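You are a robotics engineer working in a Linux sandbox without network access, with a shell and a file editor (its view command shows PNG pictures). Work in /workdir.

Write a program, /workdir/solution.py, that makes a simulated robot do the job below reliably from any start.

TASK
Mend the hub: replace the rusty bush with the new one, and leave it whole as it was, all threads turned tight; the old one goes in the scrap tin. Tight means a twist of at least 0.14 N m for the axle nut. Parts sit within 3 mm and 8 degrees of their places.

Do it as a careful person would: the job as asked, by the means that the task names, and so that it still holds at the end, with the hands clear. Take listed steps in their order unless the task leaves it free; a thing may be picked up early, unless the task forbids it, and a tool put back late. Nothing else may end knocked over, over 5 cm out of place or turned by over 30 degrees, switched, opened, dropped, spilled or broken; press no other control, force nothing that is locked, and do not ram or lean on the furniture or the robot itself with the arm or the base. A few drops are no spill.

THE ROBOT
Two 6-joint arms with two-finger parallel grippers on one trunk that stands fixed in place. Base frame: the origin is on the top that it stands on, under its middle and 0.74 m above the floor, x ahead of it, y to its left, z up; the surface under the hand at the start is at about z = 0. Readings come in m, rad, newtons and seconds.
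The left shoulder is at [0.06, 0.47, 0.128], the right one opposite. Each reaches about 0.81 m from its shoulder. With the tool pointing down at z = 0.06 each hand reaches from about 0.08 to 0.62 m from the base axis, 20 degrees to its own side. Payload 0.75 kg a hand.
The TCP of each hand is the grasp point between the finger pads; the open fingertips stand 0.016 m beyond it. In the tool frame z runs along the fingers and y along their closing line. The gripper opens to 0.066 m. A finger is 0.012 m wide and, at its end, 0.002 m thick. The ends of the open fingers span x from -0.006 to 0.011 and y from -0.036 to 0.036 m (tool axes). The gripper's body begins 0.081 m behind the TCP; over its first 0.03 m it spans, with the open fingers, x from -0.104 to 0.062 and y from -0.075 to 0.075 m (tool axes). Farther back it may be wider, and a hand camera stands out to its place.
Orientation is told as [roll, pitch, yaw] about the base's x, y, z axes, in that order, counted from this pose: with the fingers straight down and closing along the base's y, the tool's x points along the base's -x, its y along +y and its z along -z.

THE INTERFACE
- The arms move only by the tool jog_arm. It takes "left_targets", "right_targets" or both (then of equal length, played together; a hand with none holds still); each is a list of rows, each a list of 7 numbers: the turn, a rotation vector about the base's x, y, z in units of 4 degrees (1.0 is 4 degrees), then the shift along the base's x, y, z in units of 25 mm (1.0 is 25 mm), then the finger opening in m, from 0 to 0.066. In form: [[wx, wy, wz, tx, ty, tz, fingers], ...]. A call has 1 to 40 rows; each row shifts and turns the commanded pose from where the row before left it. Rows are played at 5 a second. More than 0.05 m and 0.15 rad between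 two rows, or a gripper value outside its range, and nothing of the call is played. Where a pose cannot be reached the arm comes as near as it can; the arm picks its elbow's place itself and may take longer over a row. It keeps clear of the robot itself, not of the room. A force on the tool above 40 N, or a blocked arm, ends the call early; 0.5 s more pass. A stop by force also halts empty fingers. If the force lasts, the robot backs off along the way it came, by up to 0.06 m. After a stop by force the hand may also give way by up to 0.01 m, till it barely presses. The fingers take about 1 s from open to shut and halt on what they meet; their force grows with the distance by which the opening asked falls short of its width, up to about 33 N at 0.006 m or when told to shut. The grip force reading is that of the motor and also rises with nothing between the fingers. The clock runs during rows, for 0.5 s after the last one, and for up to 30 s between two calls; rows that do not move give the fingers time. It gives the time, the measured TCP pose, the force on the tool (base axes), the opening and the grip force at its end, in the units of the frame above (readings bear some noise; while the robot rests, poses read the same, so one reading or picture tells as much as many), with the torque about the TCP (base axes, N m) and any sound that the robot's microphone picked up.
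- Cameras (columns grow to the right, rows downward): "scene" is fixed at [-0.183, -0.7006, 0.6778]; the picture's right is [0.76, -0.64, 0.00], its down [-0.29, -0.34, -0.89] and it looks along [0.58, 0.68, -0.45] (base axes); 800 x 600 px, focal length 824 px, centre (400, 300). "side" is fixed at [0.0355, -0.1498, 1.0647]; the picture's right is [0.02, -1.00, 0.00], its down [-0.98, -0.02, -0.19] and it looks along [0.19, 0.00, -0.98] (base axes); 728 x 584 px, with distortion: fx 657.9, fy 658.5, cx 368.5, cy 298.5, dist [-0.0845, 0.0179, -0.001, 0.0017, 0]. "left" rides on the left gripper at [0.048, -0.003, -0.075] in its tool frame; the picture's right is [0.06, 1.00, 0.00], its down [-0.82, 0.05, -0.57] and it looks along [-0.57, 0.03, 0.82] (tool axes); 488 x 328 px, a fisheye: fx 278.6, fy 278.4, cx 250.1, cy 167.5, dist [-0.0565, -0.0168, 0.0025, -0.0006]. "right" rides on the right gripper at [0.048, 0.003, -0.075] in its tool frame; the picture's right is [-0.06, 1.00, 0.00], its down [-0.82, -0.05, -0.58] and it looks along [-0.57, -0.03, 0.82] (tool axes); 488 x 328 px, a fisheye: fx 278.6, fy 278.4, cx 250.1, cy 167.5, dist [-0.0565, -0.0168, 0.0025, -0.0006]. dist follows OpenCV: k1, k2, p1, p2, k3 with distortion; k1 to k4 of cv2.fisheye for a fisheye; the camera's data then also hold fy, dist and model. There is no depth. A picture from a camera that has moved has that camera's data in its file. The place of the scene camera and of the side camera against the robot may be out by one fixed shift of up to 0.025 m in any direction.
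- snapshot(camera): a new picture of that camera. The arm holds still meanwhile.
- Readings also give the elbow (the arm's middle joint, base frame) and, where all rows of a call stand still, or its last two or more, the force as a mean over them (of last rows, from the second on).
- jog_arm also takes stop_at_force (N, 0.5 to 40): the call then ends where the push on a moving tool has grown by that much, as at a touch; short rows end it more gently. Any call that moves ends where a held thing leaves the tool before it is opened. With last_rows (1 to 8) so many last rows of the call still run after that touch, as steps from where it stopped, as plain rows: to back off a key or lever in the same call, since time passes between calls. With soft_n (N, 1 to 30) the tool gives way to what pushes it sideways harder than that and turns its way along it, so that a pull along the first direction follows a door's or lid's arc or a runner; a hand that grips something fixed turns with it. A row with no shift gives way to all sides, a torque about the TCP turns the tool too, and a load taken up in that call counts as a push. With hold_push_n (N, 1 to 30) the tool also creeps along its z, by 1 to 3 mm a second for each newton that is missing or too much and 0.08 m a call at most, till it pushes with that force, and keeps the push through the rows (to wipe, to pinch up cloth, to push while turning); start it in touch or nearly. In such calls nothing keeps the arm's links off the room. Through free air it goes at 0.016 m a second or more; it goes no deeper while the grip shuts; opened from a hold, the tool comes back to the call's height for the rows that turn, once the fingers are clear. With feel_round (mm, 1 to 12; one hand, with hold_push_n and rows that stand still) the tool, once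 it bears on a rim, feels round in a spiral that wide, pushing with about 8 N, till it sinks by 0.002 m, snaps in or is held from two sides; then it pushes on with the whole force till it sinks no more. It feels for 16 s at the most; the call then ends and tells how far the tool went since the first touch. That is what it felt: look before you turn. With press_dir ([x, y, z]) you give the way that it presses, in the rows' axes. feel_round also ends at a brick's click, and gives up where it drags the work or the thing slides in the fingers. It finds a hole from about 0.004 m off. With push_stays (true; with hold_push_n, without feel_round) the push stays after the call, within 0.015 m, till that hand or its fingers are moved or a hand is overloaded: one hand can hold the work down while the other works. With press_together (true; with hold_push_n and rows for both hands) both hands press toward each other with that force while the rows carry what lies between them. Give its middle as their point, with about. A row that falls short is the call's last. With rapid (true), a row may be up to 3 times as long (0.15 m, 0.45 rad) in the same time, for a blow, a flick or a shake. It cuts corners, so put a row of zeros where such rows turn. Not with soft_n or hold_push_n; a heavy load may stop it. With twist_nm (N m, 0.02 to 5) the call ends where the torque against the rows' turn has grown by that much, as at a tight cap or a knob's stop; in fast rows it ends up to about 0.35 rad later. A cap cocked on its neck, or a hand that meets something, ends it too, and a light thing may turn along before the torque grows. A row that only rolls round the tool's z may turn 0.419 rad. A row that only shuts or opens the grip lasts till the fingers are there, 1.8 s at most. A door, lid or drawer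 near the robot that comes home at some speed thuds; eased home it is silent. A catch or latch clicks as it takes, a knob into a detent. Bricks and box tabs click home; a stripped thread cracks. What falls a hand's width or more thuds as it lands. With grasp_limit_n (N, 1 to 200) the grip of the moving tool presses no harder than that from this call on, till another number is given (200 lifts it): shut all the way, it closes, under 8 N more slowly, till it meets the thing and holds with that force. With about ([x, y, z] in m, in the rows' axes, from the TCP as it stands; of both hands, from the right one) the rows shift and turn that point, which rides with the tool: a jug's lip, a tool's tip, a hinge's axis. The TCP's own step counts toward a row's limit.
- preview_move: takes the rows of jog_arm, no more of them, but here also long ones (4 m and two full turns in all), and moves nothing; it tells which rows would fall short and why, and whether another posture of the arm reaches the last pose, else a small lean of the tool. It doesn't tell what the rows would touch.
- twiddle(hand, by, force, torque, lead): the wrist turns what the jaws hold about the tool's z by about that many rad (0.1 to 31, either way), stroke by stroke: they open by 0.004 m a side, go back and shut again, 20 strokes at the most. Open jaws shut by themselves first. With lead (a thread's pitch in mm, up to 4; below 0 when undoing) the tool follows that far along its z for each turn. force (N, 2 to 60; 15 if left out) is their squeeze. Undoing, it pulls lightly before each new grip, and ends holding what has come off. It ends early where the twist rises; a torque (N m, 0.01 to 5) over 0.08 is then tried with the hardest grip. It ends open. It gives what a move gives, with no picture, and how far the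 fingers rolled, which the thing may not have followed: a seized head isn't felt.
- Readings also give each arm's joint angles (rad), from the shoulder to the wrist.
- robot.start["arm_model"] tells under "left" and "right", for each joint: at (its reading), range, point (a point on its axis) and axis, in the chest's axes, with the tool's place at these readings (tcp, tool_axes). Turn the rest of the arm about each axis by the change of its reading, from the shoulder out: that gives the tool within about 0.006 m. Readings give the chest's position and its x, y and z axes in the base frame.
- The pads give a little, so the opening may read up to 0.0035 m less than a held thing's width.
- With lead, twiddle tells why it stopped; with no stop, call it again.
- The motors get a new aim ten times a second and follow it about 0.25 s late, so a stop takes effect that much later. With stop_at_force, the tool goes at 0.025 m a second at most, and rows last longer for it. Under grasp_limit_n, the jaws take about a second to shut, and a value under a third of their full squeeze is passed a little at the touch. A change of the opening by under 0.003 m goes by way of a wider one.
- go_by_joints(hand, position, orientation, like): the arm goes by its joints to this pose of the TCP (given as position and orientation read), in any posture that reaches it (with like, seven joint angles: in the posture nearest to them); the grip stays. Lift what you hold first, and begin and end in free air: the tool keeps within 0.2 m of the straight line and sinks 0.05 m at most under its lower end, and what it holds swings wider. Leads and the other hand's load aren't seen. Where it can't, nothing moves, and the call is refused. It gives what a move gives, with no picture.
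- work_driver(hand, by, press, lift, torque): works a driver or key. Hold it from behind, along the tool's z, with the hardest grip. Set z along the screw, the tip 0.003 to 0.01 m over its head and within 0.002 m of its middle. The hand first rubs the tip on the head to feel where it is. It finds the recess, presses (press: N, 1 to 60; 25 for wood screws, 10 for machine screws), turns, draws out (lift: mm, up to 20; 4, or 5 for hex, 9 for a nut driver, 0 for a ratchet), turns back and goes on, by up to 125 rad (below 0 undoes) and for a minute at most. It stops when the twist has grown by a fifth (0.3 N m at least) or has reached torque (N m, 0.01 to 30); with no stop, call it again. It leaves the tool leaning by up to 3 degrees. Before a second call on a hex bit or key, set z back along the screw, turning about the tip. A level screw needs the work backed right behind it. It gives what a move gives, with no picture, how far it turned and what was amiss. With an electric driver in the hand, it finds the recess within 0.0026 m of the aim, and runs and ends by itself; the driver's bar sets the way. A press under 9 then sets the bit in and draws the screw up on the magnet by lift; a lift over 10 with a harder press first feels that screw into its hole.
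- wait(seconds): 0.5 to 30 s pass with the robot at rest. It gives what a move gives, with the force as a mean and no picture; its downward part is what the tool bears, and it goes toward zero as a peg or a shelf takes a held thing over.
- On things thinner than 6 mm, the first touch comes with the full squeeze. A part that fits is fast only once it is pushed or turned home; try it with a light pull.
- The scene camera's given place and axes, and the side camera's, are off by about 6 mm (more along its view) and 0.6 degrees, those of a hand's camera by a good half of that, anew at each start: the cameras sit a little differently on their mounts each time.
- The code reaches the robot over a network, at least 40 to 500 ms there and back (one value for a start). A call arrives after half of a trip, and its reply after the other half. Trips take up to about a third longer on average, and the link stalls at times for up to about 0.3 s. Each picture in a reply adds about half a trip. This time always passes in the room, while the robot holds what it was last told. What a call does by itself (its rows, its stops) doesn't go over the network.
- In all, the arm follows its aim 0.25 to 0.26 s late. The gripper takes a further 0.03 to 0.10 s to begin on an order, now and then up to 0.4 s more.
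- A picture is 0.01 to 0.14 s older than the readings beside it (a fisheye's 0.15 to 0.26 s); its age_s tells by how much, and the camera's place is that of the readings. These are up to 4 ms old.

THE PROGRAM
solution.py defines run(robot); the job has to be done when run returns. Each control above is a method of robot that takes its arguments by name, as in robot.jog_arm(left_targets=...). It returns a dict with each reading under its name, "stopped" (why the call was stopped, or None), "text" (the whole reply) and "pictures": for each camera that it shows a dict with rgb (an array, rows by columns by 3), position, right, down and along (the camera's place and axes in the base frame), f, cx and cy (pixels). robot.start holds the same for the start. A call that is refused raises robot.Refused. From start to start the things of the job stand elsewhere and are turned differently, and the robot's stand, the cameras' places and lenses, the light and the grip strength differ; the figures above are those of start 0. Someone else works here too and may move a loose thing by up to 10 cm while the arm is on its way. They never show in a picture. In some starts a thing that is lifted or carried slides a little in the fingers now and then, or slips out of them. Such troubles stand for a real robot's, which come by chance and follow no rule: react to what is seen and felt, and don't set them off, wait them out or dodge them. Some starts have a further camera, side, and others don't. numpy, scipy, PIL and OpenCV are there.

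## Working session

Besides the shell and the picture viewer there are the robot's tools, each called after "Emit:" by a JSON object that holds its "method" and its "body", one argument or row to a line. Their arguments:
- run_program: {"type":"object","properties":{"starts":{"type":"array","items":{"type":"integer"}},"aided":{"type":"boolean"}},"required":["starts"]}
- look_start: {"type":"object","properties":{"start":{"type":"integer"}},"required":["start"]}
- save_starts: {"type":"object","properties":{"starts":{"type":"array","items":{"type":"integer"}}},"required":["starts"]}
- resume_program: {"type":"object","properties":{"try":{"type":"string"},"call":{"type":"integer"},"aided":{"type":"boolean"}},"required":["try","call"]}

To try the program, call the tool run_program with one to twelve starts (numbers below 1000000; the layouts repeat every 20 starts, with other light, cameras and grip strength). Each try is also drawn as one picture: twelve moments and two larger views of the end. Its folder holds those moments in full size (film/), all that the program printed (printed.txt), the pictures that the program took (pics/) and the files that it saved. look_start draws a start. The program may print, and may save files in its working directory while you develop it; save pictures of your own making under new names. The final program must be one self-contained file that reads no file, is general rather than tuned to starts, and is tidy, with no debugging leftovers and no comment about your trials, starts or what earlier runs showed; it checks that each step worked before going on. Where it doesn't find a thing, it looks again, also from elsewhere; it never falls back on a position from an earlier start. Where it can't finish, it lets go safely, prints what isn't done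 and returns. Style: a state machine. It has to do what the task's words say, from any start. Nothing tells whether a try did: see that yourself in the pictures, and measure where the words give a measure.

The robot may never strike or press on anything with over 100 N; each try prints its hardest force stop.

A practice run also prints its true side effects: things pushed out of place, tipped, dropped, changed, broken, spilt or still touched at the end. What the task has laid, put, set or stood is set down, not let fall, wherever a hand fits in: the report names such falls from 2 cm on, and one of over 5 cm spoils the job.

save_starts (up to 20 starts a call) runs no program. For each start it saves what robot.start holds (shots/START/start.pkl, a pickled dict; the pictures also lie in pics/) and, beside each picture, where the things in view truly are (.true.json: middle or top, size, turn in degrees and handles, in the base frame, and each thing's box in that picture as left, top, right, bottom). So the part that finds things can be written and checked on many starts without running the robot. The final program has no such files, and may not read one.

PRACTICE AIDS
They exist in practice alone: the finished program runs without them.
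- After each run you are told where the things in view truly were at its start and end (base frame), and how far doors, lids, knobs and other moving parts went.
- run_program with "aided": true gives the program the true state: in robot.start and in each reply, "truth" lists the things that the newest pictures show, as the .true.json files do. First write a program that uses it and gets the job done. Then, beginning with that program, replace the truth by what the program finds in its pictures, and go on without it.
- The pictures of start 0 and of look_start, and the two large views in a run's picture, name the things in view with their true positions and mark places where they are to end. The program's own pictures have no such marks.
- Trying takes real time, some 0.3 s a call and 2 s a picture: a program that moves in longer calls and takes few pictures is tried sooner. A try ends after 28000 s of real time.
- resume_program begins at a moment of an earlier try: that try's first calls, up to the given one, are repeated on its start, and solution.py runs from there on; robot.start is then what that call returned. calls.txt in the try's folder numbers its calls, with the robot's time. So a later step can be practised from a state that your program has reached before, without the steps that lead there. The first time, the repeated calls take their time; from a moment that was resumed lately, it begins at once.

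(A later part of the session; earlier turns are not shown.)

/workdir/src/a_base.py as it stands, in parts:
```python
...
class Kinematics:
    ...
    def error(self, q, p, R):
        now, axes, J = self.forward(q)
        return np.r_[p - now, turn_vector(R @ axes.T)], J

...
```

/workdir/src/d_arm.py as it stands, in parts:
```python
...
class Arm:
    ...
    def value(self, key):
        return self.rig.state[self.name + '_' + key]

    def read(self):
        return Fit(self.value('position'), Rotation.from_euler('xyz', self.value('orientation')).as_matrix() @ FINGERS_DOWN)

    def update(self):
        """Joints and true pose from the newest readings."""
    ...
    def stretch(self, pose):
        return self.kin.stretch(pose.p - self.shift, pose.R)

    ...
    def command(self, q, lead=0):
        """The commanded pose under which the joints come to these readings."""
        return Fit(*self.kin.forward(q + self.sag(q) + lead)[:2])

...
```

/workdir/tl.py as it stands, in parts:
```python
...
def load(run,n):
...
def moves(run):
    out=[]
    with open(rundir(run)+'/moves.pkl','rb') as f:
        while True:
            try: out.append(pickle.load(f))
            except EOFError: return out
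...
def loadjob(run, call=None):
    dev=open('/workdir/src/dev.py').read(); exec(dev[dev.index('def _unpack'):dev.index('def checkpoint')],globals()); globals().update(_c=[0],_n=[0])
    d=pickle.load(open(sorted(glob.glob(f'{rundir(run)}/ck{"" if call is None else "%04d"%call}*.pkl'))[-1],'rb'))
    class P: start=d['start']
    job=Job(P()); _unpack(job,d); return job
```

```bash
cd /workdir; cat > t.py <<'EOF'
from tl import *
for run in ('029_start10','029_start14','029_start8'):
    M=[m for m in moves(run) if m['free']]
    print(run,len(M))
    rows=[]
    for m in M:
        path=m['path']; st=np.diff(np.vstack([m['before'],path]),axis=0)
        if len(path)<=2 and m['goal'][2]>0.14 and m['goal'][2]<0.18 and m['arm']==('left' if run!='029_start8' else m['arm']):
            print(m['call'],m['arm'][0],'step',np.round((path[-1]-m['before'])[1:3]*1000).astype(int),'err',np.round((m['after']-path[-1])[:5]*1000,1),'bias',np.round(m['bias'][1:3]*1000,1),'dp',np.round((m['p']-m['goal'])*1000,1), 'q2',round(m['after'][2],2))
            rows.append(1)
            if len(rows)>34: break
EOF
python3 t.py
```

```text
029_start10 165
35 l step [  4 -14] err [-0.7  5.8 -8.2 -2.3  5.8] bias [ 4.9 -0.3] dp [ 0.8  0.3 -0.8] q2 0.61
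36 l step [ 0 -3] err [-0.5 -0.1 -7.9 -1.8  3.5] bias [3.2 2.1] dp [0.7 0.  2.4] q2 0.6
37 l step [0 8] err [-0.5 -0.3 -4.8 -0.3  2.4] bias [3.2 4.5] dp [0.4 0.  1.6] q2 0.6
38 l step [0 5] err [-0.5  0.5  1.   2.2 -0.1] bias [3.2 5.9] dp [-0.2  0.  -0.6] q2 0.61
44 l step [-13  28] err [ 0.6  6.7  9.7  1.1 -5.7] bias [3.2 5.6] dp [-0.5 -0.2 -6.6] q2 0.65
45 l step [ -7 -10] err [ 0.6  4.9  4.6  0.6 -2.2] bias [1.2 2.7] dp [-0.4 -0.1 -4.1] q2 0.65
46 l step [-5 -5] err [ 0.8  2.4  1.9 -0.1 -5.6] bias [-0.3  1.3] dp [ 0.2 -1.  -1.8] q2 0.64
47 l step [ 0 -6] err [ 0.6 -1.5  8.2  0.6 -4.7] bias [-1.   0.8] dp [-0.6  0.  -1.6] q2 0.65
53 l step [-5  5] err [ 0.5  4.7 -6.5  1.9  3.4] bias [-1.  -1.7] dp [-0.3 -0.7 -0.7] q2 0.62
54 l step [ 0 -2] err [-0.1 -0.9  1.3  1.2 -5. ] bias [-2.4  0.3] dp [ 0.3 -0.8  0.2] q2 0.62
55 l step [0 0] err [ 0.  -1.4 -2.  -3.   5.7] bias [-2.4 -0.1] dp [-0.   1.1  1.3] q2 0.62
56 l step [0 5] err [-0.2  1.2  5.5 -2.2 -3.7] bias [-2.4 -0.1] dp [ 0.4  0.3 -2.3] q2 0.63
62 l step [5 2] err [ 1.3 -4.9  1.2  0.6  0.4] bias [-2.4 -1.8] dp [-0.9 -0.1  2.4] q2 0.62
63 l step [0 8] err [-0.7  0.1 -8.4  0.1  7.1] bias [-0.9 -2.1] dp [0.2 0.4 2.4] q2 0.62
64 l step [0 8] err [ -0.7   0.1 -11.7   0.6   8. ] bias [-0.9  0.4] dp [0.3 0.1 3.5] q2 0.62
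65 l step [ 0 12] err [-0.9  1.  -1.3  0.8 -1.8] bias [-0.9  3.9] dp [ 0.6 -0.3 -0.1] q2 0.63
71 l step [  6 -21] err [-0.  -1.   2.8  0.9 -4.4] bias [-0.9  4.3] dp [ 0.1 -0.5 -0.2] q2 0.62
77 l step [-5 15] err [ 0.7  3.5  4.9  0.5 -3. ] bias [-0.6  3.4] dp [-0.4 -0.3 -3.4] q2 0.64
78 l step [  0 -11] err [ 0.4 -0.3 -9.3  0.4  4.3] bias [-1.7  2. ] dp [-0.  -0.5  2.9] q2 0.62
79 l step [ 0 10] err [ 1.1  0.5 12.9  0.7 -5.3] bias [-1.7  4.8] dp [-1.1  0.3 -4.2] q2 0.64
80 l step [-4 -7] err [ 0.6 -1.7 -1.   0.5 -3.9] bias [-1.7  0.9] dp [ 0.1 -0.9  1.3] q2 0.63
86 l step [  6 -15] err [ 0.7 -4.1 -1.4  0.2 -1.6] bias [-1.2  1.2] dp [-0.2 -0.6  2.7] q2 0.63
87 l step [0 9] err [  0.2  -0.7  15.2   0.6 -10.1] bias [0.1 1.6] dp [-0.4  0.1 -4.2] q2 0.65
88 l step [  5 -23] err [ 0.4 -7.  -5.6  0.6  8.5] bias [ 0.1 -3. ] dp [-0.9  0.8  5.5] q2 0.62
89 l step [7 6] err [ 0.2 -0.8  0.6  1.1 -2.1] bias [ 2.2 -1.3] dp [-0.1 -0.4  0.3] q2 0.63
95 l step [ 2 -3] err [ 0.2  1.2 -5.5 -1.5  3.7] bias [ 2.4 -1.5] dp [0.2 0.  1. ] q2 0.61
102 l step [ 0 -7] err [ -1.3  -1.3 -12.4  -0.9   6.4] bias [0.8 0.3] dp [1.  0.2 4.4] q2 0.61
103 l step [-3 20] err [ -0.7   2.8  13.3  -0.5 -11.3] bias [0.8 4. ] dp [ 0.6 -0.1 -5.5] q2 0.65
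104 l step [ -3 -13] err [-0.1  1.7 -9.5 -0.2  4.8] bias [-0.  0.] dp [ 0.3 -0.3  1.9] q2 0.62
131 l step [-11  -1] err [-0.3  6.8 -3.3  2.2  3.7] bias [-2.8  2.2] dp [-0.2 -0.2 -2.8] q2 0.97
132 l step [ 0 -9] err [-0.7 -0.5  3.9  2.1 -2.8] bias [-4.8  3.2] dp [-0.1  0.2 -1. ] q2 0.96
405 l step [ 45 -47] err [ -0.3 -11.   14.1   2.7  -1.6] bias [ 19.6 -30. ] dp [-1.5  1.5  1.8] q2 0.65
409 l step [  8 -10] err [ 1.3 -2.1 13.7 -2.6 -0.5] bias [ 22.9 -30. ] dp [-1.3  1.5 -3.1] q2 0.65
410 l step [  0 -10] err [ 1.  -0.  15.1 -1.9 -4. ] bias [ 23.5 -30. ] dp [-1.   1.1 -4.6] q2 0.66
411 l step [  2 -19] err [ 0.5  4.7 -2.3  0.1 12. ] bias [ 23.5 -30. ] dp [-1.3  1.4 -2. ] q2 0.63
029_start14 144
270 l step [ 0 -3] err [-0.1  0.3 -5.8 -0.4  3.6] bias [ 1.7 -1.8] dp [ 0.2 -0.3  1.7] q2 0.85
271 l step [0 5] err [-0.3  0.1 -2.7  2.   1.8] bias [ 1.7 -0. ] dp [-0.1 -0.2  0.8] q2 0.86
284 l step [ 3 -7] err [ 2.1  5.8 -7.6  0.6  2. ] bias [1.7 0.8] dp [-0.9 -1.4 -0.8] q2 0.82
285 l step [ 0 -3] err [ 0.8 -0.3 -2.  -0.2  3.2] bias [-0.1  3. ] dp [-0.5  0.1  0.7] q2 0.81
298 l step [-12  28] err [-1.4 11.7 -2.8 -0.9  0.6] bias [-0.1  3.6] dp [ 1.1 -0.2 -5.7] q2 0.85
299 l step [-12   3] err [-0.8  6.9  8.3  0.5 -6.9] bias [-3.6  4.5] dp [ 0.3  0.2 -6.4] q2 0.87
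301 l step [-12   2] err [ 1.3  1.3  3.   1.8 -1.2] bias [-5.6  2. ] dp [-1.1 -0.1 -1.6] q2 0.87
302 l step [ 0 -5] err [ 1.2 -0.7 -5.4 -0.3  0.2] bias [-6.   1.1] dp [-0.2 -1.1  2.2] q2 0.86
304 l step [0 7] err [ 0.2 -1.3  6.1  1.1 -4.6] bias [-6.   2.7] dp [-0.4  0.1 -1.2] q2 0.87
315 l step [-3 18] err [-3.1 -0.9  4.3  0.7 -4.7] bias [-6.   0.8] dp [ 1.5  0.4 -0.8] q2 0.89
316 l step [ 0 -3] err [ 0.1  0.1 -4.8 -0.3  2.2] bias [-5.8 -0.4] dp [ 0.2 -0.4  1.4] q2 0.88
318 l step [0 5] err [ 0.3 -1.3  1.8 -1.   1.1] bias [-5.8  1. ] dp [-0.2  0.5  0.1] q2 0.89
029_start8 66
33 r step [0 5] err [-0.3  0.2 -2.3  0.4  7.9] bias [4.5 1.5] dp [-0.6 -0.9  0.6] q2 1.15
34 r step [0 2] err [-0.2  0.2 -2.1  2.3  4.3] bias [4.5 2.2] dp [-0.5 -0.1  0.5] q2 1.15
40 r step [-1  1] err [ 1.3  0.6  5.8  3.1 -5.2] bias [4.5 2.8] dp [-1.1  0.6 -2. ] q2 1.16
41 r step [ 0 -7] err [ 0.9  0.8 -1.4 -0.3  1. ] bias [4.5 1.1] dp [-0.2  0.3  0. ] q2 1.15
47 r step [-1 -2] err [-0.8  1.7  1.   1.8 -2.3] bias [4.5 1.5] dp [ 0.2  0.2 -1.1] q2 1.15
48 r step [ 0 -4] err [-0.4  0.   1.3 -3.3 -5.3] bias [4.  1.2] dp [ 1.2  0.1 -0.4] q2 1.15
49 r step [ 0 -1] err [-0.6  0.   0.6 -1.5  0.4] bias [4.  0.8] dp [ 0.4 -0.5 -0.2] q2 1.15
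55 r step [ 1 -3] err [ 0.   3.5 -4.4  1.3  3.8] bias [4.  0.6] dp [-0.   0.4 -0.4] q2 1.14
61 r step [ 0 -1] err [ 0.7  0.2 -2.4  0.7  0.3] bias [2.9 1.9] dp [-0.1  0.6  0.6] q2 1.14
72 r step [ 3 -8] err [-0.   1.5  7.  -0.3 -4.6] bias [2.9 2.7] dp [-0.2 -0.4 -2.8] q2 1.14
73 r step [ 0 -9] err [-0.1  0.8 -3.8 -0.5  3.3] bias [2.5 0.6] dp [0.2 0.  0.7] q2 1.13
79 r step [ 0 -1] err [-0.7  0.4  0.8 -0.3 -4.8] bias [2.5 1.7] dp [ 0.8  0.4 -0.4] q2 1.13
80 r step [ 0 -1] err [-0.3 -1.   2.6  1.3 -4.6] bias [2.5 1.7] dp [ 0.1  0.3 -0.3] q2 1.13
87 r step [ 0 -2] err [-0.9 -1.4  3.1  1.6 -6.8] bias [2.5 0.9] dp [ 0.5  0.5 -0.2] q2 1.14
124 r step [ 0 -7] err [ 0.8 -0.3 -0.4  0.1  2.4] bias [ 6.9 -2.8] dp [-0.6 -0.1  0.3] q2 1.17
```

```bash
cd /workdir; cat > t.py <<'EOF'
from tl import *
import glob
rows=[]
for d in sorted(glob.glob('runs/02[3-9]*')):
    run=os.path.basename(d)
    try: M=moves(run)
    except Exception: continue
    for m in M:
        if not m['free'] or np.abs(m['bias']).max()>0.02: continue
        path=m['path']; st=np.diff(np.vstack([m['before'],path]),axis=0)
        lead=np.sign(st[-1])*(np.abs(st).sum(0)>0.001)
        rows.append((run,len(path),m['after'][2],lead,m['after']-path[-1],np.abs(path[-1]-m['before'])))
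for j in range(5):
  for lo,hi in ((0,.75),(.75,1.0),(1.0,1.3),(1.3,3)):
    for short in (True,False):
        e=np.array([r[4][j]*r[3][j] for r in rows if lo<r[2]<=hi and r[3][j] and (r[5][j]<0.03)==short])*1000
        if len(e)>3: print('joint',j,'q2',lo,hi,'short' if short else 'long ',len(e),'overshoot mean %.1f sd %.1f'%(e.mean(),e.std()))
M=moves('029_start10')
print([(m['call'],np.round(m['bias'][1:3]*1000).astype(int).tolist()) for m in M if m['arm']=='left' and m['free']][60:130:2])
EOF
python3 t.py; grep -n "OUT OF\|stop\|left the\|Stop" runs/029_start10/trace.txt | cut -c1-250 | head
```

```text
joint 0 q2 0 0.75 short 19 overshoot mean -1.2 sd 1.5
joint 0 q2 0.75 1.0 short 23 overshoot mean 0.4 sd 2.1
joint 0 q2 0.75 1.0 long  17 overshoot mean 1.0 sd 1.7
joint 0 q2 1.0 1.3 short 65 overshoot mean -1.0 sd 2.3
joint 0 q2 1.0 1.3 long  29 overshoot mean 0.3 sd 2.5
joint 0 q2 1.3 3 short 38 overshoot mean 0.1 sd 3.2
joint 0 q2 1.3 3 long  113 overshoot mean 0.3 sd 3.5
joint 1 q2 0 0.75 short 19 overshoot mean -2.2 sd 3.1
joint 1 q2 0 0.75 long  5 overshoot mean -12.0 sd 10.6
joint 1 q2 0.75 1.0 short 10 overshoot mean -4.1 sd 5.3
joint 1 q2 0.75 1.0 long  24 overshoot mean 6.8 sd 9.0
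joint 1 q2 1.0 1.3 short 45 overshoot mean -1.4 sd 3.8
joint 1 q2 1.0 1.3 long  46 overshoot mean 5.3 sd 8.5
joint 1 q2 1.3 3 short 16 overshoot mean -0.9 sd 3.4
joint 1 q2 1.3 3 long  137 overshoot mean 2.8 sd 6.0
joint 2 q2 0 0.75 short 32 overshoot mean 1.3 sd 8.1
joint 2 q2 0 0.75 long  6 overshoot mean -10.9 sd 17.0
joint 2 q2 0.75 1.0 short 25 overshoot mean -0.1 sd 6.3
joint 2 q2 0.75 1.0 long  27 overshoot mean 4.8 sd 9.9
joint 2 q2 1.0 1.3 short 83 overshoot mean -0.5 sd 5.9
joint 2 q2 1.0 1.3 long  55 overshoot mean 3.7 sd 6.5
joint 2 q2 1.3 3 short 40 overshoot mean -0.3 sd 4.5
joint 2 q2 1.3 3 long  120 overshoot mean 2.7 sd 6.2
joint 3 q2 0 0.75 short 21 overshoot mean -0.0 sd 1.8
joint 3 q2 0.75 1.0 short 32 overshoot mean -0.1 sd 4.5
joint 3 q2 0.75 1.0 long  5 overshoot mean 2.8 sd 2.9
joint 3 q2 1.0 1.3 short 92 overshoot mean -0.5 sd 3.8
joint 3 q2 1.0 1.3 long  4 overshoot mean -0.5 sd 0.6
joint 3 q2 1.3 3 short 113 overshoot mean 1.1 sd 3.3
joint 3 q2 1.3 3 long  24 overshoot mean -0.3 sd 2.7
joint 4 q2 0 0.75 short 35 overshoot mean 1.0 sd 5.6
joint 4 q2 0.75 1.0 short 25 overshoot mean -0.2 sd 3.3
joint 4 q2 0.75 1.0 long  24 overshoot mean 3.6 sd 7.5
joint 4 q2 1.0 1.3 short 83 overshoot mean 0.3 sd 4.3
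joint 4 q2 1.0 1.3 long  58 overshoot mean 0.0 sd 7.7
joint 4 q2 1.3 3 short 19 overshoot mean 0.9 sd 2.8
joint 4 q2 1.3 3 long  141 overshoot mean -0.6 sd 3.8
[(237, [0, -2]), (242, [-1, -1]), (245, [-2, 0]), (252, [-2, -2]), (271, [-1, -4]), (325, [-2, -1]), (332, [-1, -1]), (336, [5, -5]), (339, [5, -8]), (341, [5, -13]), (360, [6, -16]), (365, [7, -14]), (371, [7, -11]), (375, [20, -29]), (378, [24, -30]), (381, [24, -30]), (384, [26, -30]), (386, [26, -30]), (388, [25, -30]), (398, [25, -30]), (403, [18, -28]), (409, [23, -30]), (411, [24, -30]), (418, [22, -30]), (420, [17, -30]), (427, [17, -30]), (429, [23, -30]), (436, [23, -29]), (438, [23, -30]), (445, [23, -28]), (447, [22, -30]), (454, [20, -30]), (456, [19, -22]), (463, [17, -23]), (465, [17, -28])]
647:476 1113 l [374.6   3.5 158.2] [-2.3 -1.   7.8] F [-9 13 -3] Tz -0.22 gap 18.2 {'twist_nm': 0.12} stopped in row 6 (left hand): the torque grew by the amount asked; the commanded pose is n {'stopped in row 6 (left hand)': 'the torque grew by the 
```

```bash
cd /workdir; awk '/fit_spacer/,/run_nut_down/' runs/029_start10/trace.txt | cut -c1-150 | head -90; sed -n 647p runs/029_start10/trace.txt
```

```text
   # ===== fit_spacer at call 320
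321 754 r [ 284.9 -397.6  252.8] [ 0.4 -0.8  0.4] F [5 3 4] Tz -0.01 gap 58.5    
322 758 l [275.9 305.6  88.3] [ -0.1   0.3 -37.2] F [ 1 -1 -2] Tz 0.02 gap 41.6    
323 snap67 l
   # recognise spacer 0.9 [ 1.6 -0.8 -3. ] [0.1 0.1 0. ]
324 762 l [275.9 305.5  88.6] [ -0.1   0.3 -37.2] F [ 1 -1 -2] Tz -0.01 gap 41.6    
325 764 l [283.6 298.6  51.4] [  0.2  10.  -39.8] F [ 3 -2 -2] Tz 0.02 gap 41.6    
326 snap68 l
   # recognise spacer 0.75 [ 0.1  0.1 -0.1] [0.1 0.  0. ]
327 768 l [283.5 298.6  32.7] [  0.1   9.9 -39.9] F [-1  0 -2] Tz -0.03 gap 41.6    
328 769 l [283.6 298.5  32.8] [  0.1   9.9 -39.9] F [1 0 0] Tz -0.04 gap 20.3    
329 772 l [283.5 298.3  41.3] [ -0.    9.7 -40.1] F [-1  1 -2] Tz -0.03 gap 20.3    
330 774 l [284.2 299.1  64.7] [  0.2   9.4 -40.1] F [ 2 -1  0] Tz 0.0 gap 20.3    
331 snap69 l
   # in hand spacer 0.76 [ 0.2 -0.2 -0.3] [ 0.1  0.3 -0. ]
332 784 l [374.6   7.5 191.6] [ 0.2  9.7 92.6] F [-11  14  -7] Tz 0.02 gap 20.3    
333 786 l [376.4   7.  180. ] [ 0.1  9.4 93. ] F [ 6 -8  2] Tz 0.0 gap 20.3    
334 snap70 l
   # in hand spacer 0.65 [-0.3  0.3 -0.9] [-0.4 -0.4 -0. ]
   # hub 0.83 126 [ 2.2 -2.3 -1.1] [-0.3  0.4 -0.3]
335 789 l [374.7   6.5 188.9] [ 0.4  9.5 92.8] F [-12  14  -8] Tz 0.08 gap 20.3    
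336 791 l [376.7   5.5 184. ] [ 0.6  9.5 92.9] F [ 0 -1 -1] Tz 0.02 gap 20.3    
337 snap71 l
   # in hand spacer 0.7 [-0.1 -0.2  0.6] [-0.5 -0.5  0. ]
   # hub 0.88 131 [ 0.2  0.  -0. ] [-0.1  0.  -0. ]
338 794 l [377.3   6.3 178.8] [ 0.8  9.1 93.1] F [ 2 -1 -2] Tz 0.0 gap 20.3    
339 796 l [377.4   6.2 179. ] [ 0.8  9.2 93.2] F [ 10 -14   5] Tz 0.02 gap 20.3    
340 798 l [377.1   6.2 180.9] [ 0.8  9.2 93.2] F [  9 -12   4] Tz 0.0 gap 20.3    
341 800 l [376.8   6.6 181.6] [ 0.8  9.2 93.1] F [ 1 -1 -1] Tz 0.0 gap 20.3    
342 802 l [377.1   6.6 181.4] [ 1.1  8.8 93.2] F [ 2 -4  3] Tz -0.01 gap 20.3    
343 805 l [377.    6.6 172.5] [ 1.3  8.5 93.3] F [-2  3 -4] Tz 0.06 gap 20.3    
344 807 l [376.9   6.5 167.7] [ 1.4  8.5 92.9] F [-5  6 -6] Tz 0.07 gap 20.3    
345 809 l [377.2   6.9 165.7] [ 1.1  8.4 93.2] F [ 0  1 -2] Tz -0.02 gap 20.3    
346 811 l [377.1   6.5 162.3] [ 1.1  8.4 93.2] F [  8 -12   4] Tz -0.04 gap 20.3    
347 813 l [376.8   6.7 157.8] [ 1.2  8.3 93. ] F [ 5 -6  1] Tz -0.02 gap 20.3    
348 815 l [376.9   6.7 152.3] [ 1.2  8.3 93.2] F [ 1 -2 -2] Tz 0.05 gap 20.3    
349 817 l [376.8   6.6 149.1] [ 1.3  8.3 93.2] F [-5  7 -5] Tz 0.04 gap 20.3    
350 819 l [376.7   6.7 145.6] [ 1.3  8.2 93.3] F [-3  3 -3] Tz -0.01 gap 20.3    
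351 821 l [376.8   6.7 145.4] [ 1.2  8.5 93.2] F [ 3 -4  3] Tz -0.04 gap 20.3    
352 823 l [376.7   6.6 145.3] [ 1.1  8.7 93.2] F [-8 10 -1] Tz 0.0 gap 20.3    
353 826 l [376.8   6.7 145. ] [ 1.   9.3 92.9] F [-3  5  4] Tz 0.01 gap 20.3    
354 828 l [376.5   6.9 145.2] [ 1.   9.2 92.9] F [ 1 -3 -2] Tz 0.04 gap 20.3    
   # lowered [-0.9  0.8 -0.9] [-0.6 -0.2 -0.2]
355 snap72 l
   # in hand spacer 0.67 [-0.2 -0.6  2.7] [ 0.4  0.6 -0. ]
   # hub 0.95 111 [ 0.1 -0.3 -1.6] [ 0.  -0.2  0.1]
   # seen height 3.4
356 830 l [376.1   7.5 148.1] [ 1.3  9.2 92.9] F [ 3 -4  0] Tz -0.07 gap 37.7    
357 833 l [375.9   7.7 173.2] [ 1.3  9.2 93. ] F [-5  8 -5] Tz 0.04 gap 37.7    
358 840 l [360.4  26.4 190.5] [ -0.   -9.7 -55.9] F [ 6 -7  2] Tz -0.02 gap 37.7    
359 snap73 l
   # hub 0.93 149 [-2.2  3.   1.4] [ 0.4 -0.3 -0.1]
   # seated spacer 0.68 [-0.4  0.4  0.5] [ 0.1 -0.   0. ] [-0.1  0.1  0. ]
   # ===== fit_nut at call 359
360 846 l [318.6 243.1  86.1] [ -0.2  -0.3 -41.1] F [-2  0 -1] Tz 0.03 gap 37.7    
361 snap74 l
   # recognise axle nut 1.0 [-0.1 -1.1  0.8] [-0. -0.  1.]
362 849 l [318.6 243.1  86.2] [ -0.1  -0.3 -41.2] F [ 0  0 -2] Tz 0.0 gap 39.0    
363 852 l [321.5 239.6  50.8] [ -0.1   5.9 -38.8] F [-5  5 -2] Tz -0.02 gap 39.0    
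364 snap75 l
   # recognise axle nut 0.98 [ 0.1  0.2 -0.7] [-0.1  0.1  0.6]
365 855 l [322.9 240.7  34.1] [  0.2   6.  -38.4] F [-2  2 -2] Tz -0.02 gap 39.0    
366 857 l [321.6 240.3  34.3] [ -0.1   6.2 -38.3] F [ 2 -1  0] Tz -0.03 gap 39.0    
367 859 l [321.7 240.   34.5] [ -0.2   6.1 -38.3] F [0 1 0] Tz 0.0 gap 17.9    
368 861 l [322.4 239.5  42. ] [ -0.2   6.1 -38.4] F [ 4 -3  0] Tz -0.03 gap 17.9    
369 864 l [322.7 239.2  65. ] [ -0.2   6.  -38.6] F [ 3 -3  1] Tz -0.02 gap 17.9    
370 snap76 l
   # in hand axle nut 0.9 [-0.1 -0.1 -0.1] [ 0.1  0.7 -0.6]
371 874 l [375.8   6.  183.7] [-0.2  5.7 93.5] F [-5  8 -1] Tz -0.06 gap 17.9    
372 876 l [375.    6.6 187.4] [-0.2  5.7 93.5] F [-10  15  -7] Tz 0.02 gap 17.9    
373 snap77 l
   # in hand axle nut 0.9 [ 0.  -0.9  1.5] [-0.1  0.1 -0.3]
   # hub 0.89 131 [ 1.6 -3.  -0.1] [-0.2  0.6 -0.1]
374 879 l [374.3   5.2 181.6] [-0.3  5.5 93.8] F [-6  9 -5] Tz 0.09 gap 17.9    
375 881 l [375.1   5.5 182.8] [-0.1  5.5 93.8] F [-11  16  -6] Tz 0.05 gap 17.9    
376 snap78 l
   # in hand axle nut 0.88 [-0. -0. -0.] [ 0.  -0.2 -0.1]
   # hub 0.9 126 [ 0.2 -0.1 -0.1] [-0.1  0.   0. ]
377 884 l [377.2   4.7 173.3] [ 0.3  5.5 94.1] F [  7 -12   3] Tz -0.03 gap 17.9    
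378 886 l [376.8   5.3 177.7] [ 0.4  5.1 94.1] F [-2  3 -2] Tz 0.06 gap 17.9    
379 snap79 l
   # in hand axle nut 0.83 [-0.   0.1 -0.3] [-0.2 -0.6  0.4]
   # hub 0.92 126 [ 0.3 -0.1  0. ] [-0.1 -0.  -0.1]
380 890 l [375.7   4.5 174. ] [ 1.   5.2 93.7] F [ 10 -15   5] Tz 0.01 gap 17.9    
381 892 l [375.9   5.2 177.5] [ 1.1  4.9 93.6] F [  6 -10   5] Tz 0.0 gap 17.9    
382 snap80 l
   # in hand axle nut 0.88 [-0.1 -0.   0.1] [ 0.1 -0.1  0.5]
   # hub 0.91 125 [-0.1 -0.1  0.9] [-0.  -0.1  0.1]
383 895 l [375.6   6.5 177. ] [ 1.3  4.7 93. ] F [ 1 -1  1] Tz -0.01 gap 17.9    
384 897 l [376.    6.7 179. ] [ 1.4  4.6 93.5] F [-1  0  1] Tz 0.01 gap 17.9    
476 1113 l [374.6   3.5 158.2] [-2.3 -1.   7.8] F [-9 13 -3] Tz -0.22 gap 18.2 {'twist_nm': 0.12} stopped in row 6 (left hand): the torque grew by the amount asked; the commanded pose is n {'stopped in row 6 (left hand)': 'the torque grew by the amount asked; the commanded pose is now the measured one'} 
```

```bash
cd /workdir; cat > t.py <<'EOF'
from tl import *
M=moves('029_start10')
for m in M:
    if m['arm']=='left' and 320<m['call']<390:
        print(m['call'],'free' if m['free'] else '    ',len(m['path']),'step',np.round((m['path'][-1]-m['before'])*1000).astype(int),'err',np.round((m['after']-m['path'][-1])*1000).astype(int),'bias',np.round(m['bias']*1000).astype(int),'dp',np.round((m['p']-m['goal'])*1000,1),np.round(m['after'][2],2))
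EOF
python3 t.py; ls runs/029_start10 | grep -v snap | head -30
```

```text
322 free 12 step [ 371  264  342   -1 -599 -284] err [-5  0 -2  1  6  0] bias [ 4 -2 -1  0  3  7] dp [0.1 1.2 0.3] 2.28
325 free 3 step [  9 220 -82  -8  31 -35] err [ 1 -2 -2 -2  5  4] bias [ 5 -2 -1  0  1  7] dp [0.1 0.3 1.1] 2.2
327 free 4 step [ -1  43  25   2 -68  -5] err [ 1 -2  2 -2 -1  3] bias [ 5 -1  0  1  0  6] dp [-0.2  0.2  0.2] 2.23
329      2 step [  0 -19 -10   0  29   0] err [ 0 -3  1  2 -1 -5] bias [ 5 -1 -1  1  0  5] dp [-0.  -0.2  0.5] 2.22
330      4 step [  0 -45 -32  -1  80   4] err [-1 -9  2 -3 -1 -3] bias [ 5 -1 -1  1  0  5] dp [0.6 0.5 1.9] 2.19
332 free 40 step [  282   650 -1386   105   430  2605] err [ 2 -4 12 -5 -6  1] bias [ 5 -1 -1  1  0  5] dp [-0.5  0.7 -1.7] 0.81
335 free 1 step [ -8  37 -71  17  42  -7] err [  4 -14   4  -1   2   1] bias [ 5  0 -4  2  2  5] dp [-2.6  0.5  6.3] 0.74
336 free 1 step [-4 14 -4  1 -2 -1] err [ 0 -3  1  3 -2 -2] bias [ 3  5 -5  3  1  4] dp [-0.5 -0.5  1.4] 0.74
338 free 1 step [-2  0  6  0 -4  0] err [ 0  1  9  0 -6  0] bias [ 3  5 -6  2  2  5] dp [-0.1  0.1 -3.3] 0.76
339 free 1 step [  0   0 -11   0   8   0] err [ 0  0 11  0 -9  2] bias [ 3  5 -8  2  4  5] dp [ 0.   0.  -3.1] 0.76
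340 free 1 step [  0   0 -10   0   8  -2] err [ 0  0  5  1 -3  1] bias [  3   5 -12   2   6   5] dp [-0.2 -0.  -1.2] 0.75
341 free 1 step [ 0  0 -4 -1  2 -1] err [ 0 -1  4  1  0  0] bias [  3   5 -13   2   7   4] dp [-0.5  0.4 -0.5] 0.75
342      1 step [  0  15 -14  -1  11   0] err [ 0 -3 -6  1  6  2] bias [  3   5 -14   2   7   4] dp [-0.3  0.4  3.7] 0.73
343      2 step [  0   0  26  -1 -22  -3] err [ 0  0  4  1 -1  3] bias [  3   5 -14   2   7   4] dp [-0.4  0.4 -1.3] 0.76
344      1 step [  0  -3  15  -1 -15  -4] err [-1  0  8  3 -4 -4] bias [  3   5 -14   2   7   4] dp [-0.5  0.3 -2.2] 0.78
345      1 step [  1  -2  10  -3 -11   3] err [ 0 -1  3 -2  1  2] bias [  3   5 -14   2   7   4] dp [-0.2  0.7 -0.4] 0.8
346      1 step [  0  -1  14   2 -16  -3] err [ 1  1 -3 -2  5  3] bias [  3   5 -14   2   7   4] dp [-0.3  0.3  0.1] 0.81
347      1 step [ -1  -3  19   2 -19  -4] err [ 1  3 -3 -2  7  0] bias [  3   5 -14   2   7   4] dp [-0.6  0.5 -0.5] 0.82
348      1 step [ -1  -4  19   2 -21  -1] err [ 1  2  4 -2  1  2] bias [  3   5 -14   2   7   4] dp [-0.5  0.5 -2.1] 0.85
349      1 step [ -1  -3  12   2 -14  -3] err [ 1  2  1 -2  3  3] bias [  3   5 -14   2   7   4] dp [-0.6  0.4 -1.4] 0.86
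350      1 step [ -1  -3  14   2 -17  -5] err [ 1  3 -2 -1  7  4] bias [  3   5 -14   2   7   4] dp [-0.7  0.6 -1.1] 0.87
351      1 step [ -1  -4  16   1 -20  -5] err [ 1 -2 -6 -1  9  3] bias [  3   5 -14   2   7   4] dp [-0.6  0.5  2.6] 0.88
352      2 step [ -1   1  20   1 -22  -5] err [  0  -5 -12   0  15   3] bias [  3   5 -14   2   7   4] dp [-0.7  0.5  6.3] 0.89
353      3 step [  0   5  25   0 -28  -4] err [ -1 -14  -8   5  11  -3] bias [  3   5 -14   2   7   4] dp [-0.6  0.5  9.9] 0.91
354      1 step [ 0  0 -4  0  3  0] err [ 0 -1  4  0 -2 -1] bias [  3   5 -14   2   7   4] dp [-0.3  0.2 -0.8] 0.91
357      3 step [  0   8 -88   0  79   9] err [ 0 -1 -9 -1  9  3] bias [  3   5 -14   2   7   4] dp [-0.2  0.2  3. ] 0.8
358 free 28 step [   43  -155   205  -108  -101 -2558] err [ 1 -2  7  0  0 -1] bias [  3   5 -14   2   7   4] dp [-1.   0.8 -1.2] 1.02
360 free 17 step [-257 -463 1031   -7 -395   -2] err [ 0 -3 -6  3  4  0] bias [  3   6 -16   2   7   5] dp [ 0.6 -1.2  2.6] 2.04
363 free 3 step [  1 140 -40   3  10  37] err [-1 -1 -3  3  2  1] bias [  3   7 -15   1   6   4] dp [ 0.5 -0.6  1.1] 2.0
365 free 3 step [  0  32  24  -2 -54   6] err [-2  2 -5 -3  3  1] bias [  3   7 -14   0   5   4] dp [1.8 0.2 0.5] 2.02
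366 free 1 step [ 2  0  3  3  1 -1] err [-2  0 -3  3  3 -2] bias [  3   7 -12   1   4   4] dp [ 0.5 -0.1  0.8] 2.02
368      2 step [  0 -16 -10   0  26   0] err [ 0  3 -2  0 -1 -2] bias [  4   7 -11   0   4   4] dp [ 0.6 -0.6 -0.5] 2.0
369      4 step [  0 -43 -28   0  72   3] err [ 0  1 -4  0  0 -5] bias [  4   7 -11   0   4   4] dp [ 1.  -0.8  0.6] 1.97
371 free 38 step [  243   580 -1338    44   572  2565] err [  1 -27  29  -3  -9  -1] bias [  4   7 -11   0   4   4] dp [-2.   2.9  5.9] 0.66
374 free 1 step [ -5  51 -68  10  27   4] err [  5 -19  30  -4 -14   2] bias [  4  15 -20   1   6   5] dp [-2.6  0.7  1.5] 0.62
375 free 1 step [ -5  19 -30   4  14  -2] err [  2 -12  13  -1  -3   0] bias [  2  20 -29   2  11   4] dp [-1.8  1.   2.8] 0.61
377 free 1 step [ -4   0  10   5 -17   1] err [ -1   3  18   2 -12  -1] bias [  2  24 -30   3  12   4] dp [ 0.2  0.1 -6.8] 0.64
378 free 1 step [  1  12 -45  -2  34   2] err [-1  0  9  0 -2  0] bias [  2  24 -30   2  15   4] dp [-0.2  0.8 -2.4] 0.6
380 free 1 step [ -3   0  -9   8   0 -10] err [ 1  1 19  2 -9  1] bias [  2  24 -30   2  16   4] dp [-1.4  0.1 -6.4] 0.61
381 free 1 step [ -1  18 -54  -2  35   1] err [  1  -7  23   0 -10  -2] bias [  2  24 -30   2  16   4] dp [-1.2  0.7 -2.8] 0.58
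383 free 1 step [ -1   0 -12   1   1  -5] err [ 0 -2 14  1  4 -4] bias [  1  26 -30   2  19   4] dp [-1.6  2.1 -3.3] 0.58
384 free 1 step [  0   9 -27  -1   6   5] err [-1  0  4  0 10  4] bias [  2  26 -30   1  17   5] dp [-1.2  2.2 -1.2] 0.56
385 free 1 step [  1   0  -4   0 -10  -4] err [ 0  1 17  0 -9 -4] bias [  2  26 -30   1  14   4] dp [-0.2  0.2 -5.4] 0.57
386 free 1 step [  0  -1 -17   0   9   4] err [ 0 -3 25  0 -6  1] bias [  2  26 -30   1  17   5] dp [-1.2  1.8 -5.8] 0.58
387 free 1 step [  0   3 -25   0   6  -1] err [-1  4  6 -2  5 -3] bias [  2  26 -30   1  19   5] dp [-0.4  1.6 -4.1] 0.56
388 free 1 step [ 1 -4 -6  2 -5  3] err [-1  0 18 -1 -4  3] bias [  2  25 -30   1  17   6] dp [-0.4  1.4 -5.3] 0.57
389 free 1 step [  1   0 -18   1   4  -3] err [-1 -1 24  2 -7 -3] bias [  2  25 -30   2  19   5] dp [-0.8  1.5 -6.5] 0.58
calls.txt
ck0000_survey.pkl
ck0011_find_loose_things.pkl
ck0023_take_off_nut.pkl
ck0122_take_off_spacer.pkl
ck0151_take_off_sprocket.pkl
ck0166_take_off_sprocket.pkl
ck0198_find_rusty_bush.pkl
ck0201_scrap_rusty_bush.pkl
ck0238_fit_new_bush.pkl
ck0270_fit_sprocket.pkl
ck0320_fit_spacer.pkl
ck0359_fit_nut.pkl
ck0399_run_nut_down.pkl
ck0476_tighten_nut.pkl
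ck0491_withdraw.pkl
film
film.png
moves.pkl
pics
printed.txt
solution.py
trace.txt
```

```bash
cd /workdir; cat > t.py <<'EOF'
from tl import *
job=loadjob('029_start10',0)
for n in list(range(10,24,3))+list(range(64,95,2)):
    d=pickle.load(open(f'runs/029_start10/snap{n:03d}.pkl','rb'))
    arm=getattr(job,d['arm']); job.rig.state.update(d['state'])
    q=np.array(arm.value('joint angles'))[arm.kin.used]; r=arm.read()
    e,J=arm.kin.error(q,r.p,r.R); e2,_=arm.kin.error(d['q'],r.p,r.R)
    print(n,d['arm'][0],np.round(q,2),'raw',np.round(e*1000,1),'rec',np.round(e2*1000,1)[:3])
print(job.left.kin.straight, job.left.kin.span)
print(job.rig.state['arm_model']['left'])
EOF
python3 t.py; grep -n "^33[2-6] \|^37[1-5] " runs/029_start10/calls.txt | cut -c1-200; sed -n 330,336p runs/029_start10/calls.txt | cut -c1-300
```

```text
10 l [ 0.72 -0.37  1.87  0.04  1.62  0.03] raw [ 0.5 -0.   0.2 -0.1 -1.2  0.8] rec [ 0.1 -0.   0. ]
13 l [ 0.97  0.76  0.63  0.04  1.7  -2.55] raw [ 0.5 -0.1  0.5 -2.6 -0.3 -0.4] rec [ 0.1 -0.   0. ]
16 l [ 0.97  0.75  0.62  0.04  1.7  -2.54] raw [ 0.2  0.3 -0.1  1.5  0.1  1.7] rec [ 0. -0.  0.]
19 l [ 0.97  0.74  0.64  0.04  1.68 -2.54] raw [ 0.7 -0.  -0.5  1.  -0.5  0.8] rec [ 0.1 -0.1 -0. ]
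22 l [ 0.97  0.78  0.49  0.04  1.79 -0.39] raw [ 0.4  0.2 -0.3  0.3 -0.4  0.5] rec [ 0.  0. -0.]
64 r [ 1.02  0.54  0.9  -0.1   1.36  0.09] raw [-0.  -0.2  0.2 -0.   1.  -1.4] rec [-0. -0.  0.]
66 r [ 1.    0.54  0.9  -0.06  1.53  0.02] raw [-0.2  0.1  0.5  1.2  0.9  0.2] rec [-0. -0.  0.]
68 l [0.65 0.   2.2  0.03 1.1  0.  ] raw [ 1.  -0.   0.5 -1.4 -2.5  0.9] rec [0.2 0.1 0.1]
70 l [0.93 0.62 0.81 0.13 1.56 2.6 ] raw [-0.2 -0.3  0.9 -1.8 -0.4 -0.8] rec [ 0.  -0.   0.1]
72 l [0.92 0.63 0.91 0.15 1.46 2.57] raw [ 0.2 -0.4  0.1 -0.1 -0.3 -1.2] rec [ 0.1 -0.2  0. ]
74 l [0.71 0.02 2.04 0.04 1.06 0.02] raw [ 0.3 -0.   0.4 -1.5  0.   0.4] rec [0.1 0.  0.1]
76 l [0.71 0.13 1.97 0.05 1.13 0.06] raw [ 0.2  0.2  0.2 -0.3 -0.3 -0.7] rec [0.  0.1 0. ]
78 l [0.95 0.72 0.61 0.1  1.71 2.63] raw [ 0.2 -0.5  0.  -1.  -0.  -0.2] rec [ 0.1 -0.2  0. ]
80 l [0.94 0.75 0.58 0.11 1.73 2.62] raw [ 0.2  0.2  0.1  0.2  1.1 -0.4] rec [0.1 0.  0. ]
82 l [0.96 0.51 0.99 0.05 1.48 0.02] raw [ 0.4  0.1 -0.1  1.7 -0.7 -0.6] rec [ 0.1 -0.1  0. ]
84 l [ 0.97  0.7   0.68  0.04  1.67 -0.49] raw [ 0.9  0.4  0.6 -0.6 -1.2  0.4] rec [ 0.1 -0.   0.1]
86 l [0.97 0.75 0.63 0.04 1.7  2.54] raw [ 0.3  0.2  1.  -1.7 -1.3 -1. ] rec [0.1 0.  0.1]
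88 l [0.96 0.75 0.63 0.05 1.7  2.54] raw [-0.2 -0.1  0.5 -0.1 -0.5 -0.3] rec [-0.  -0.   0.1]
90 l [0.96 0.75 0.62 0.05 1.69 2.54] raw [-0.2 -0.4  0.   0.5  0.3 -0.4] rec [ 0.  -0.1  0. ]
92 l [0.96 0.76 0.62 0.05 1.7  2.54] raw [-0.1 -0.4 -0.1  1.1  0.5 -1.9] rec [ 0.1 -0.2  0.1]
94 l [0.96 0.51 0.97 0.07 1.49 0.03] raw [ 0.6  0.1  0.7 -1.8 -0.4  0.1] rec [ 0.1 -0.   0.1]
0.19552657635446702 0.6059019610589236
{'at': [1.0465, 0.24208, 0.0, 0.97372, 0.00087, 1.94098, 1.04161], 'range': [[-3.05433, 3.05433], [-1.81514, 1.22173], [0.0, 0.0], [0.03491, 3.10669], [-3.05433, 3.05433], [-1.8326, 2.19911], [-3.05433, 3.05433]], 'point': [[0.06, 0.47, -0.048], [0.06, 0.47, 0.0], [0.06, 0.47, 0.0], [0.1249, 0.3577, 0.277], [0.2188, 0.1953, 0.3465], [0.2657, 0.1141, 0.3812], [0.2649, 0.1155, 0.2765]], 'axis': [[0.0, 0.0, -1.0], [0.8657, 0.5005, 0.0], [0.0, 0.0, 0.0], [0.8657, 0.5005, 0.0], [-0.4694, 0.8118, -0.3475], [0.8659, 0.5003, -0.0008], [0.0084, -0.0128, 0.9999]], 'slides': [False, False, False, False, False, False, False], 'tcp': [0.2642, 0.1167, 0.1815], 'tool_axes': [[-1.0, 0.0044, 0.0076], [0.0045, 0.9999, 0.0128], [-0.0076, 0.0128, -0.9999]]}
332:332 784.4 s jog_arm
333:333 786.3 s jog_arm
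334:334 786.8 s snapshot
335:335 789.3 s jog_arm
336:336 791.3 s jog_arm
371:371 874.1 s jog_arm
372:372 875.5 s jog_arm
373:373 876.1 s snapshot
374:374 879.0 s jog_arm
375:375 881.0 s jog_arm
330 774.2 s jog_arm
331 774.8 s snapshot
332 784.4 s jog_arm
333 786.3 s jog_arm
334 786.8 s snapshot
335 789.3 s jog_arm
336 791.3 s jog_arm
```

```bash
cd /workdir; cat > t.py <<'EOF'
from tl import *
job=loadjob('029_start10',0)
M=moves('029_start10')
for m in M:
    if len(m['path'])>=20:
        arm=getattr(job,m['arm']); P=m['path']; arm.bias=m['bias']
        st=np.abs(np.diff(P,axis=0))
        C=[arm.command(q) for q in P]
        print(m['call'],m['arm'][0],len(P),'min q2 %.2f'%P[:,2].min(),'max q4 %.2f'%P[:,4].max(),'maxstep',np.round(st.max(0),2),'cmd stretch %.3f'%max(arm.kin.stretch(c.p,c.R) for c in C),'err',np.round((m['after']-P[-1])*1000).astype(int),'bias',np.round(m['bias'][1:3]*1000))
m=[m for m in M if m['call']==371][0]; print(np.round(m['path'][-14:],3))
EOF
python3 t.py
```

```text
3 r 21 min q2 1.08 max q4 1.66 maxstep [0.08 0.05 0.07 0.   0.01 0.04] cmd stretch 0.905 err [-3  0  1  2  1  1] bias [0. 0.]
9 r 25 min q2 0.89 max q4 1.67 maxstep [0.07 0.06 0.08 0.   0.02 0.03] cmd stretch 0.942 err [  3  12 -11  -1  -2   1] bias [ 6. -4.]
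10 l 25 min q2 0.91 max q4 1.65 maxstep [0.07 0.06 0.08 0.   0.02 0.03] cmd stretch 0.938 err [ -3 -13   7   2  -1  -1] bias [0. 0.]
109 l 31 min q2 0.58 max q4 1.73 maxstep [0.02 0.05 0.09 0.   0.06 0.03] cmd stretch 0.982 err [ 1  2  2  0 -2 -1] bias [-1.  3.]
137 l 28 min q2 0.82 max q4 1.53 maxstep [0.04 0.05 0.09 0.   0.07 0.02] cmd stretch 0.953 err [-2 -1  0 -1  4 -2] bias [-5.  2.]
179 r 27 min q2 0.75 max q4 1.50 maxstep [0.04 0.05 0.09 0.01 0.07 0.02] cmd stretch 0.963 err [4 7 0 0 3 0] bias [ 7. -6.]
200 l 25 min q2 1.02 max q4 1.64 maxstep [0.07 0.06 0.07 0.   0.03 0.03] cmd stretch 0.917 err [ -3 -20  11   1  -5   1] bias [-6.  2.]
250 l 27 min q2 0.73 max q4 1.76 maxstep [0.02 0.05 0.1  0.   0.08 0.01] cmd stretch 0.966 err [ 0 -2  8 -4 -2 -4] bias [-2.  0.]
271 l 27 min q2 0.82 max q4 1.65 maxstep [0.07 0.06 0.07 0.   0.02 0.03] cmd stretch 0.953 err [ -1   2 -10  -1  -2  -3] bias [-1. -4.]
274 r 21 min q2 0.91 max q4 1.53 maxstep [0.04 0.05 0.09 0.   0.03 0.02] cmd stretch 0.940 err [-2  0 -5  2  5 -3] bias [ 2. -3.]
277 r 29 min q2 0.90 max q4 1.53 maxstep [0.04 0.04 0.08 0.01 0.05 0.02] cmd stretch 0.940 err [-1  3 -3  0  1  0] bias [ 2. -2.]
286 r 27 min q2 0.83 max q4 1.42 maxstep [0.04 0.05 0.08 0.01 0.06 0.03] cmd stretch 0.951 err [ -1 -10  12   0  -5   0] bias [1. 0.]
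321 r 25 min q2 0.89 max q4 1.67 maxstep [0.07 0.06 0.08 0.   0.02 0.03] cmd stretch 0.943 err [  1   9 -16   1  -9  -6] bias [ 7. -9.]
332 l 40 min q2 0.76 max q4 1.60 maxstep [0.02 0.03 0.07 0.   0.05 0.1 ] cmd stretch 0.962 err [ 2 -4 12 -5 -6  1] bias [-1. -1.]
358 l 28 min q2 0.74 max q4 1.61 maxstep [0.   0.01 0.01 0.   0.01 0.1 ] cmd stretch 0.966 err [ 1 -2  7  0  0 -1] bias [  5. -14.]
371 l 38 min q2 0.63 max q4 1.70 maxstep [0.01 0.03 0.08 0.   0.05 0.1 ] cmd stretch 0.978 err [  1 -27  29  -3  -9  -1] bias [  7. -11.]
398 l 28 min q2 0.65 max q4 1.69 maxstep [0.   0.01 0.02 0.   0.01 0.1 ] cmd stretch 0.979 err [-3 18 -7  1 12 -3] bias [ 25. -30.]
492 l 25 min q2 0.96 max q4 1.64 maxstep [0.07 0.06 0.08 0.   0.02 0.03] cmd stretch 0.927 err [-10   6 -32  13  16  -5] bias [ 9. 11.]
[[0.911 0.469 1.127 0.079 1.493 2.025]
 [0.914 0.483 1.092 0.08  1.511 2.071]
 [0.917 0.499 1.022 0.081 1.561 2.119]
 [0.921 0.519 0.944 0.081 1.616 2.167]
 [0.924 0.536 0.915 0.082 1.624 2.214]
 [0.927 0.553 0.886 0.083 1.633 2.26 ]
 [0.93  0.571 0.855 0.084 1.642 2.306]
 [0.933 0.59  0.823 0.085 1.652 2.352]
 [0.936 0.61  0.789 0.086 1.663 2.398]
 [0.939 0.63  0.753 0.087 1.675 2.444]
 [0.942 0.652 0.715 0.087 1.688 2.49 ]
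 [0.944 0.675 0.673 0.088 1.703 2.536]
 [0.95  0.684 0.659 0.09  1.675 2.624]
 [0.95  0.713 0.634 0.09  1.699 2.626]]
```

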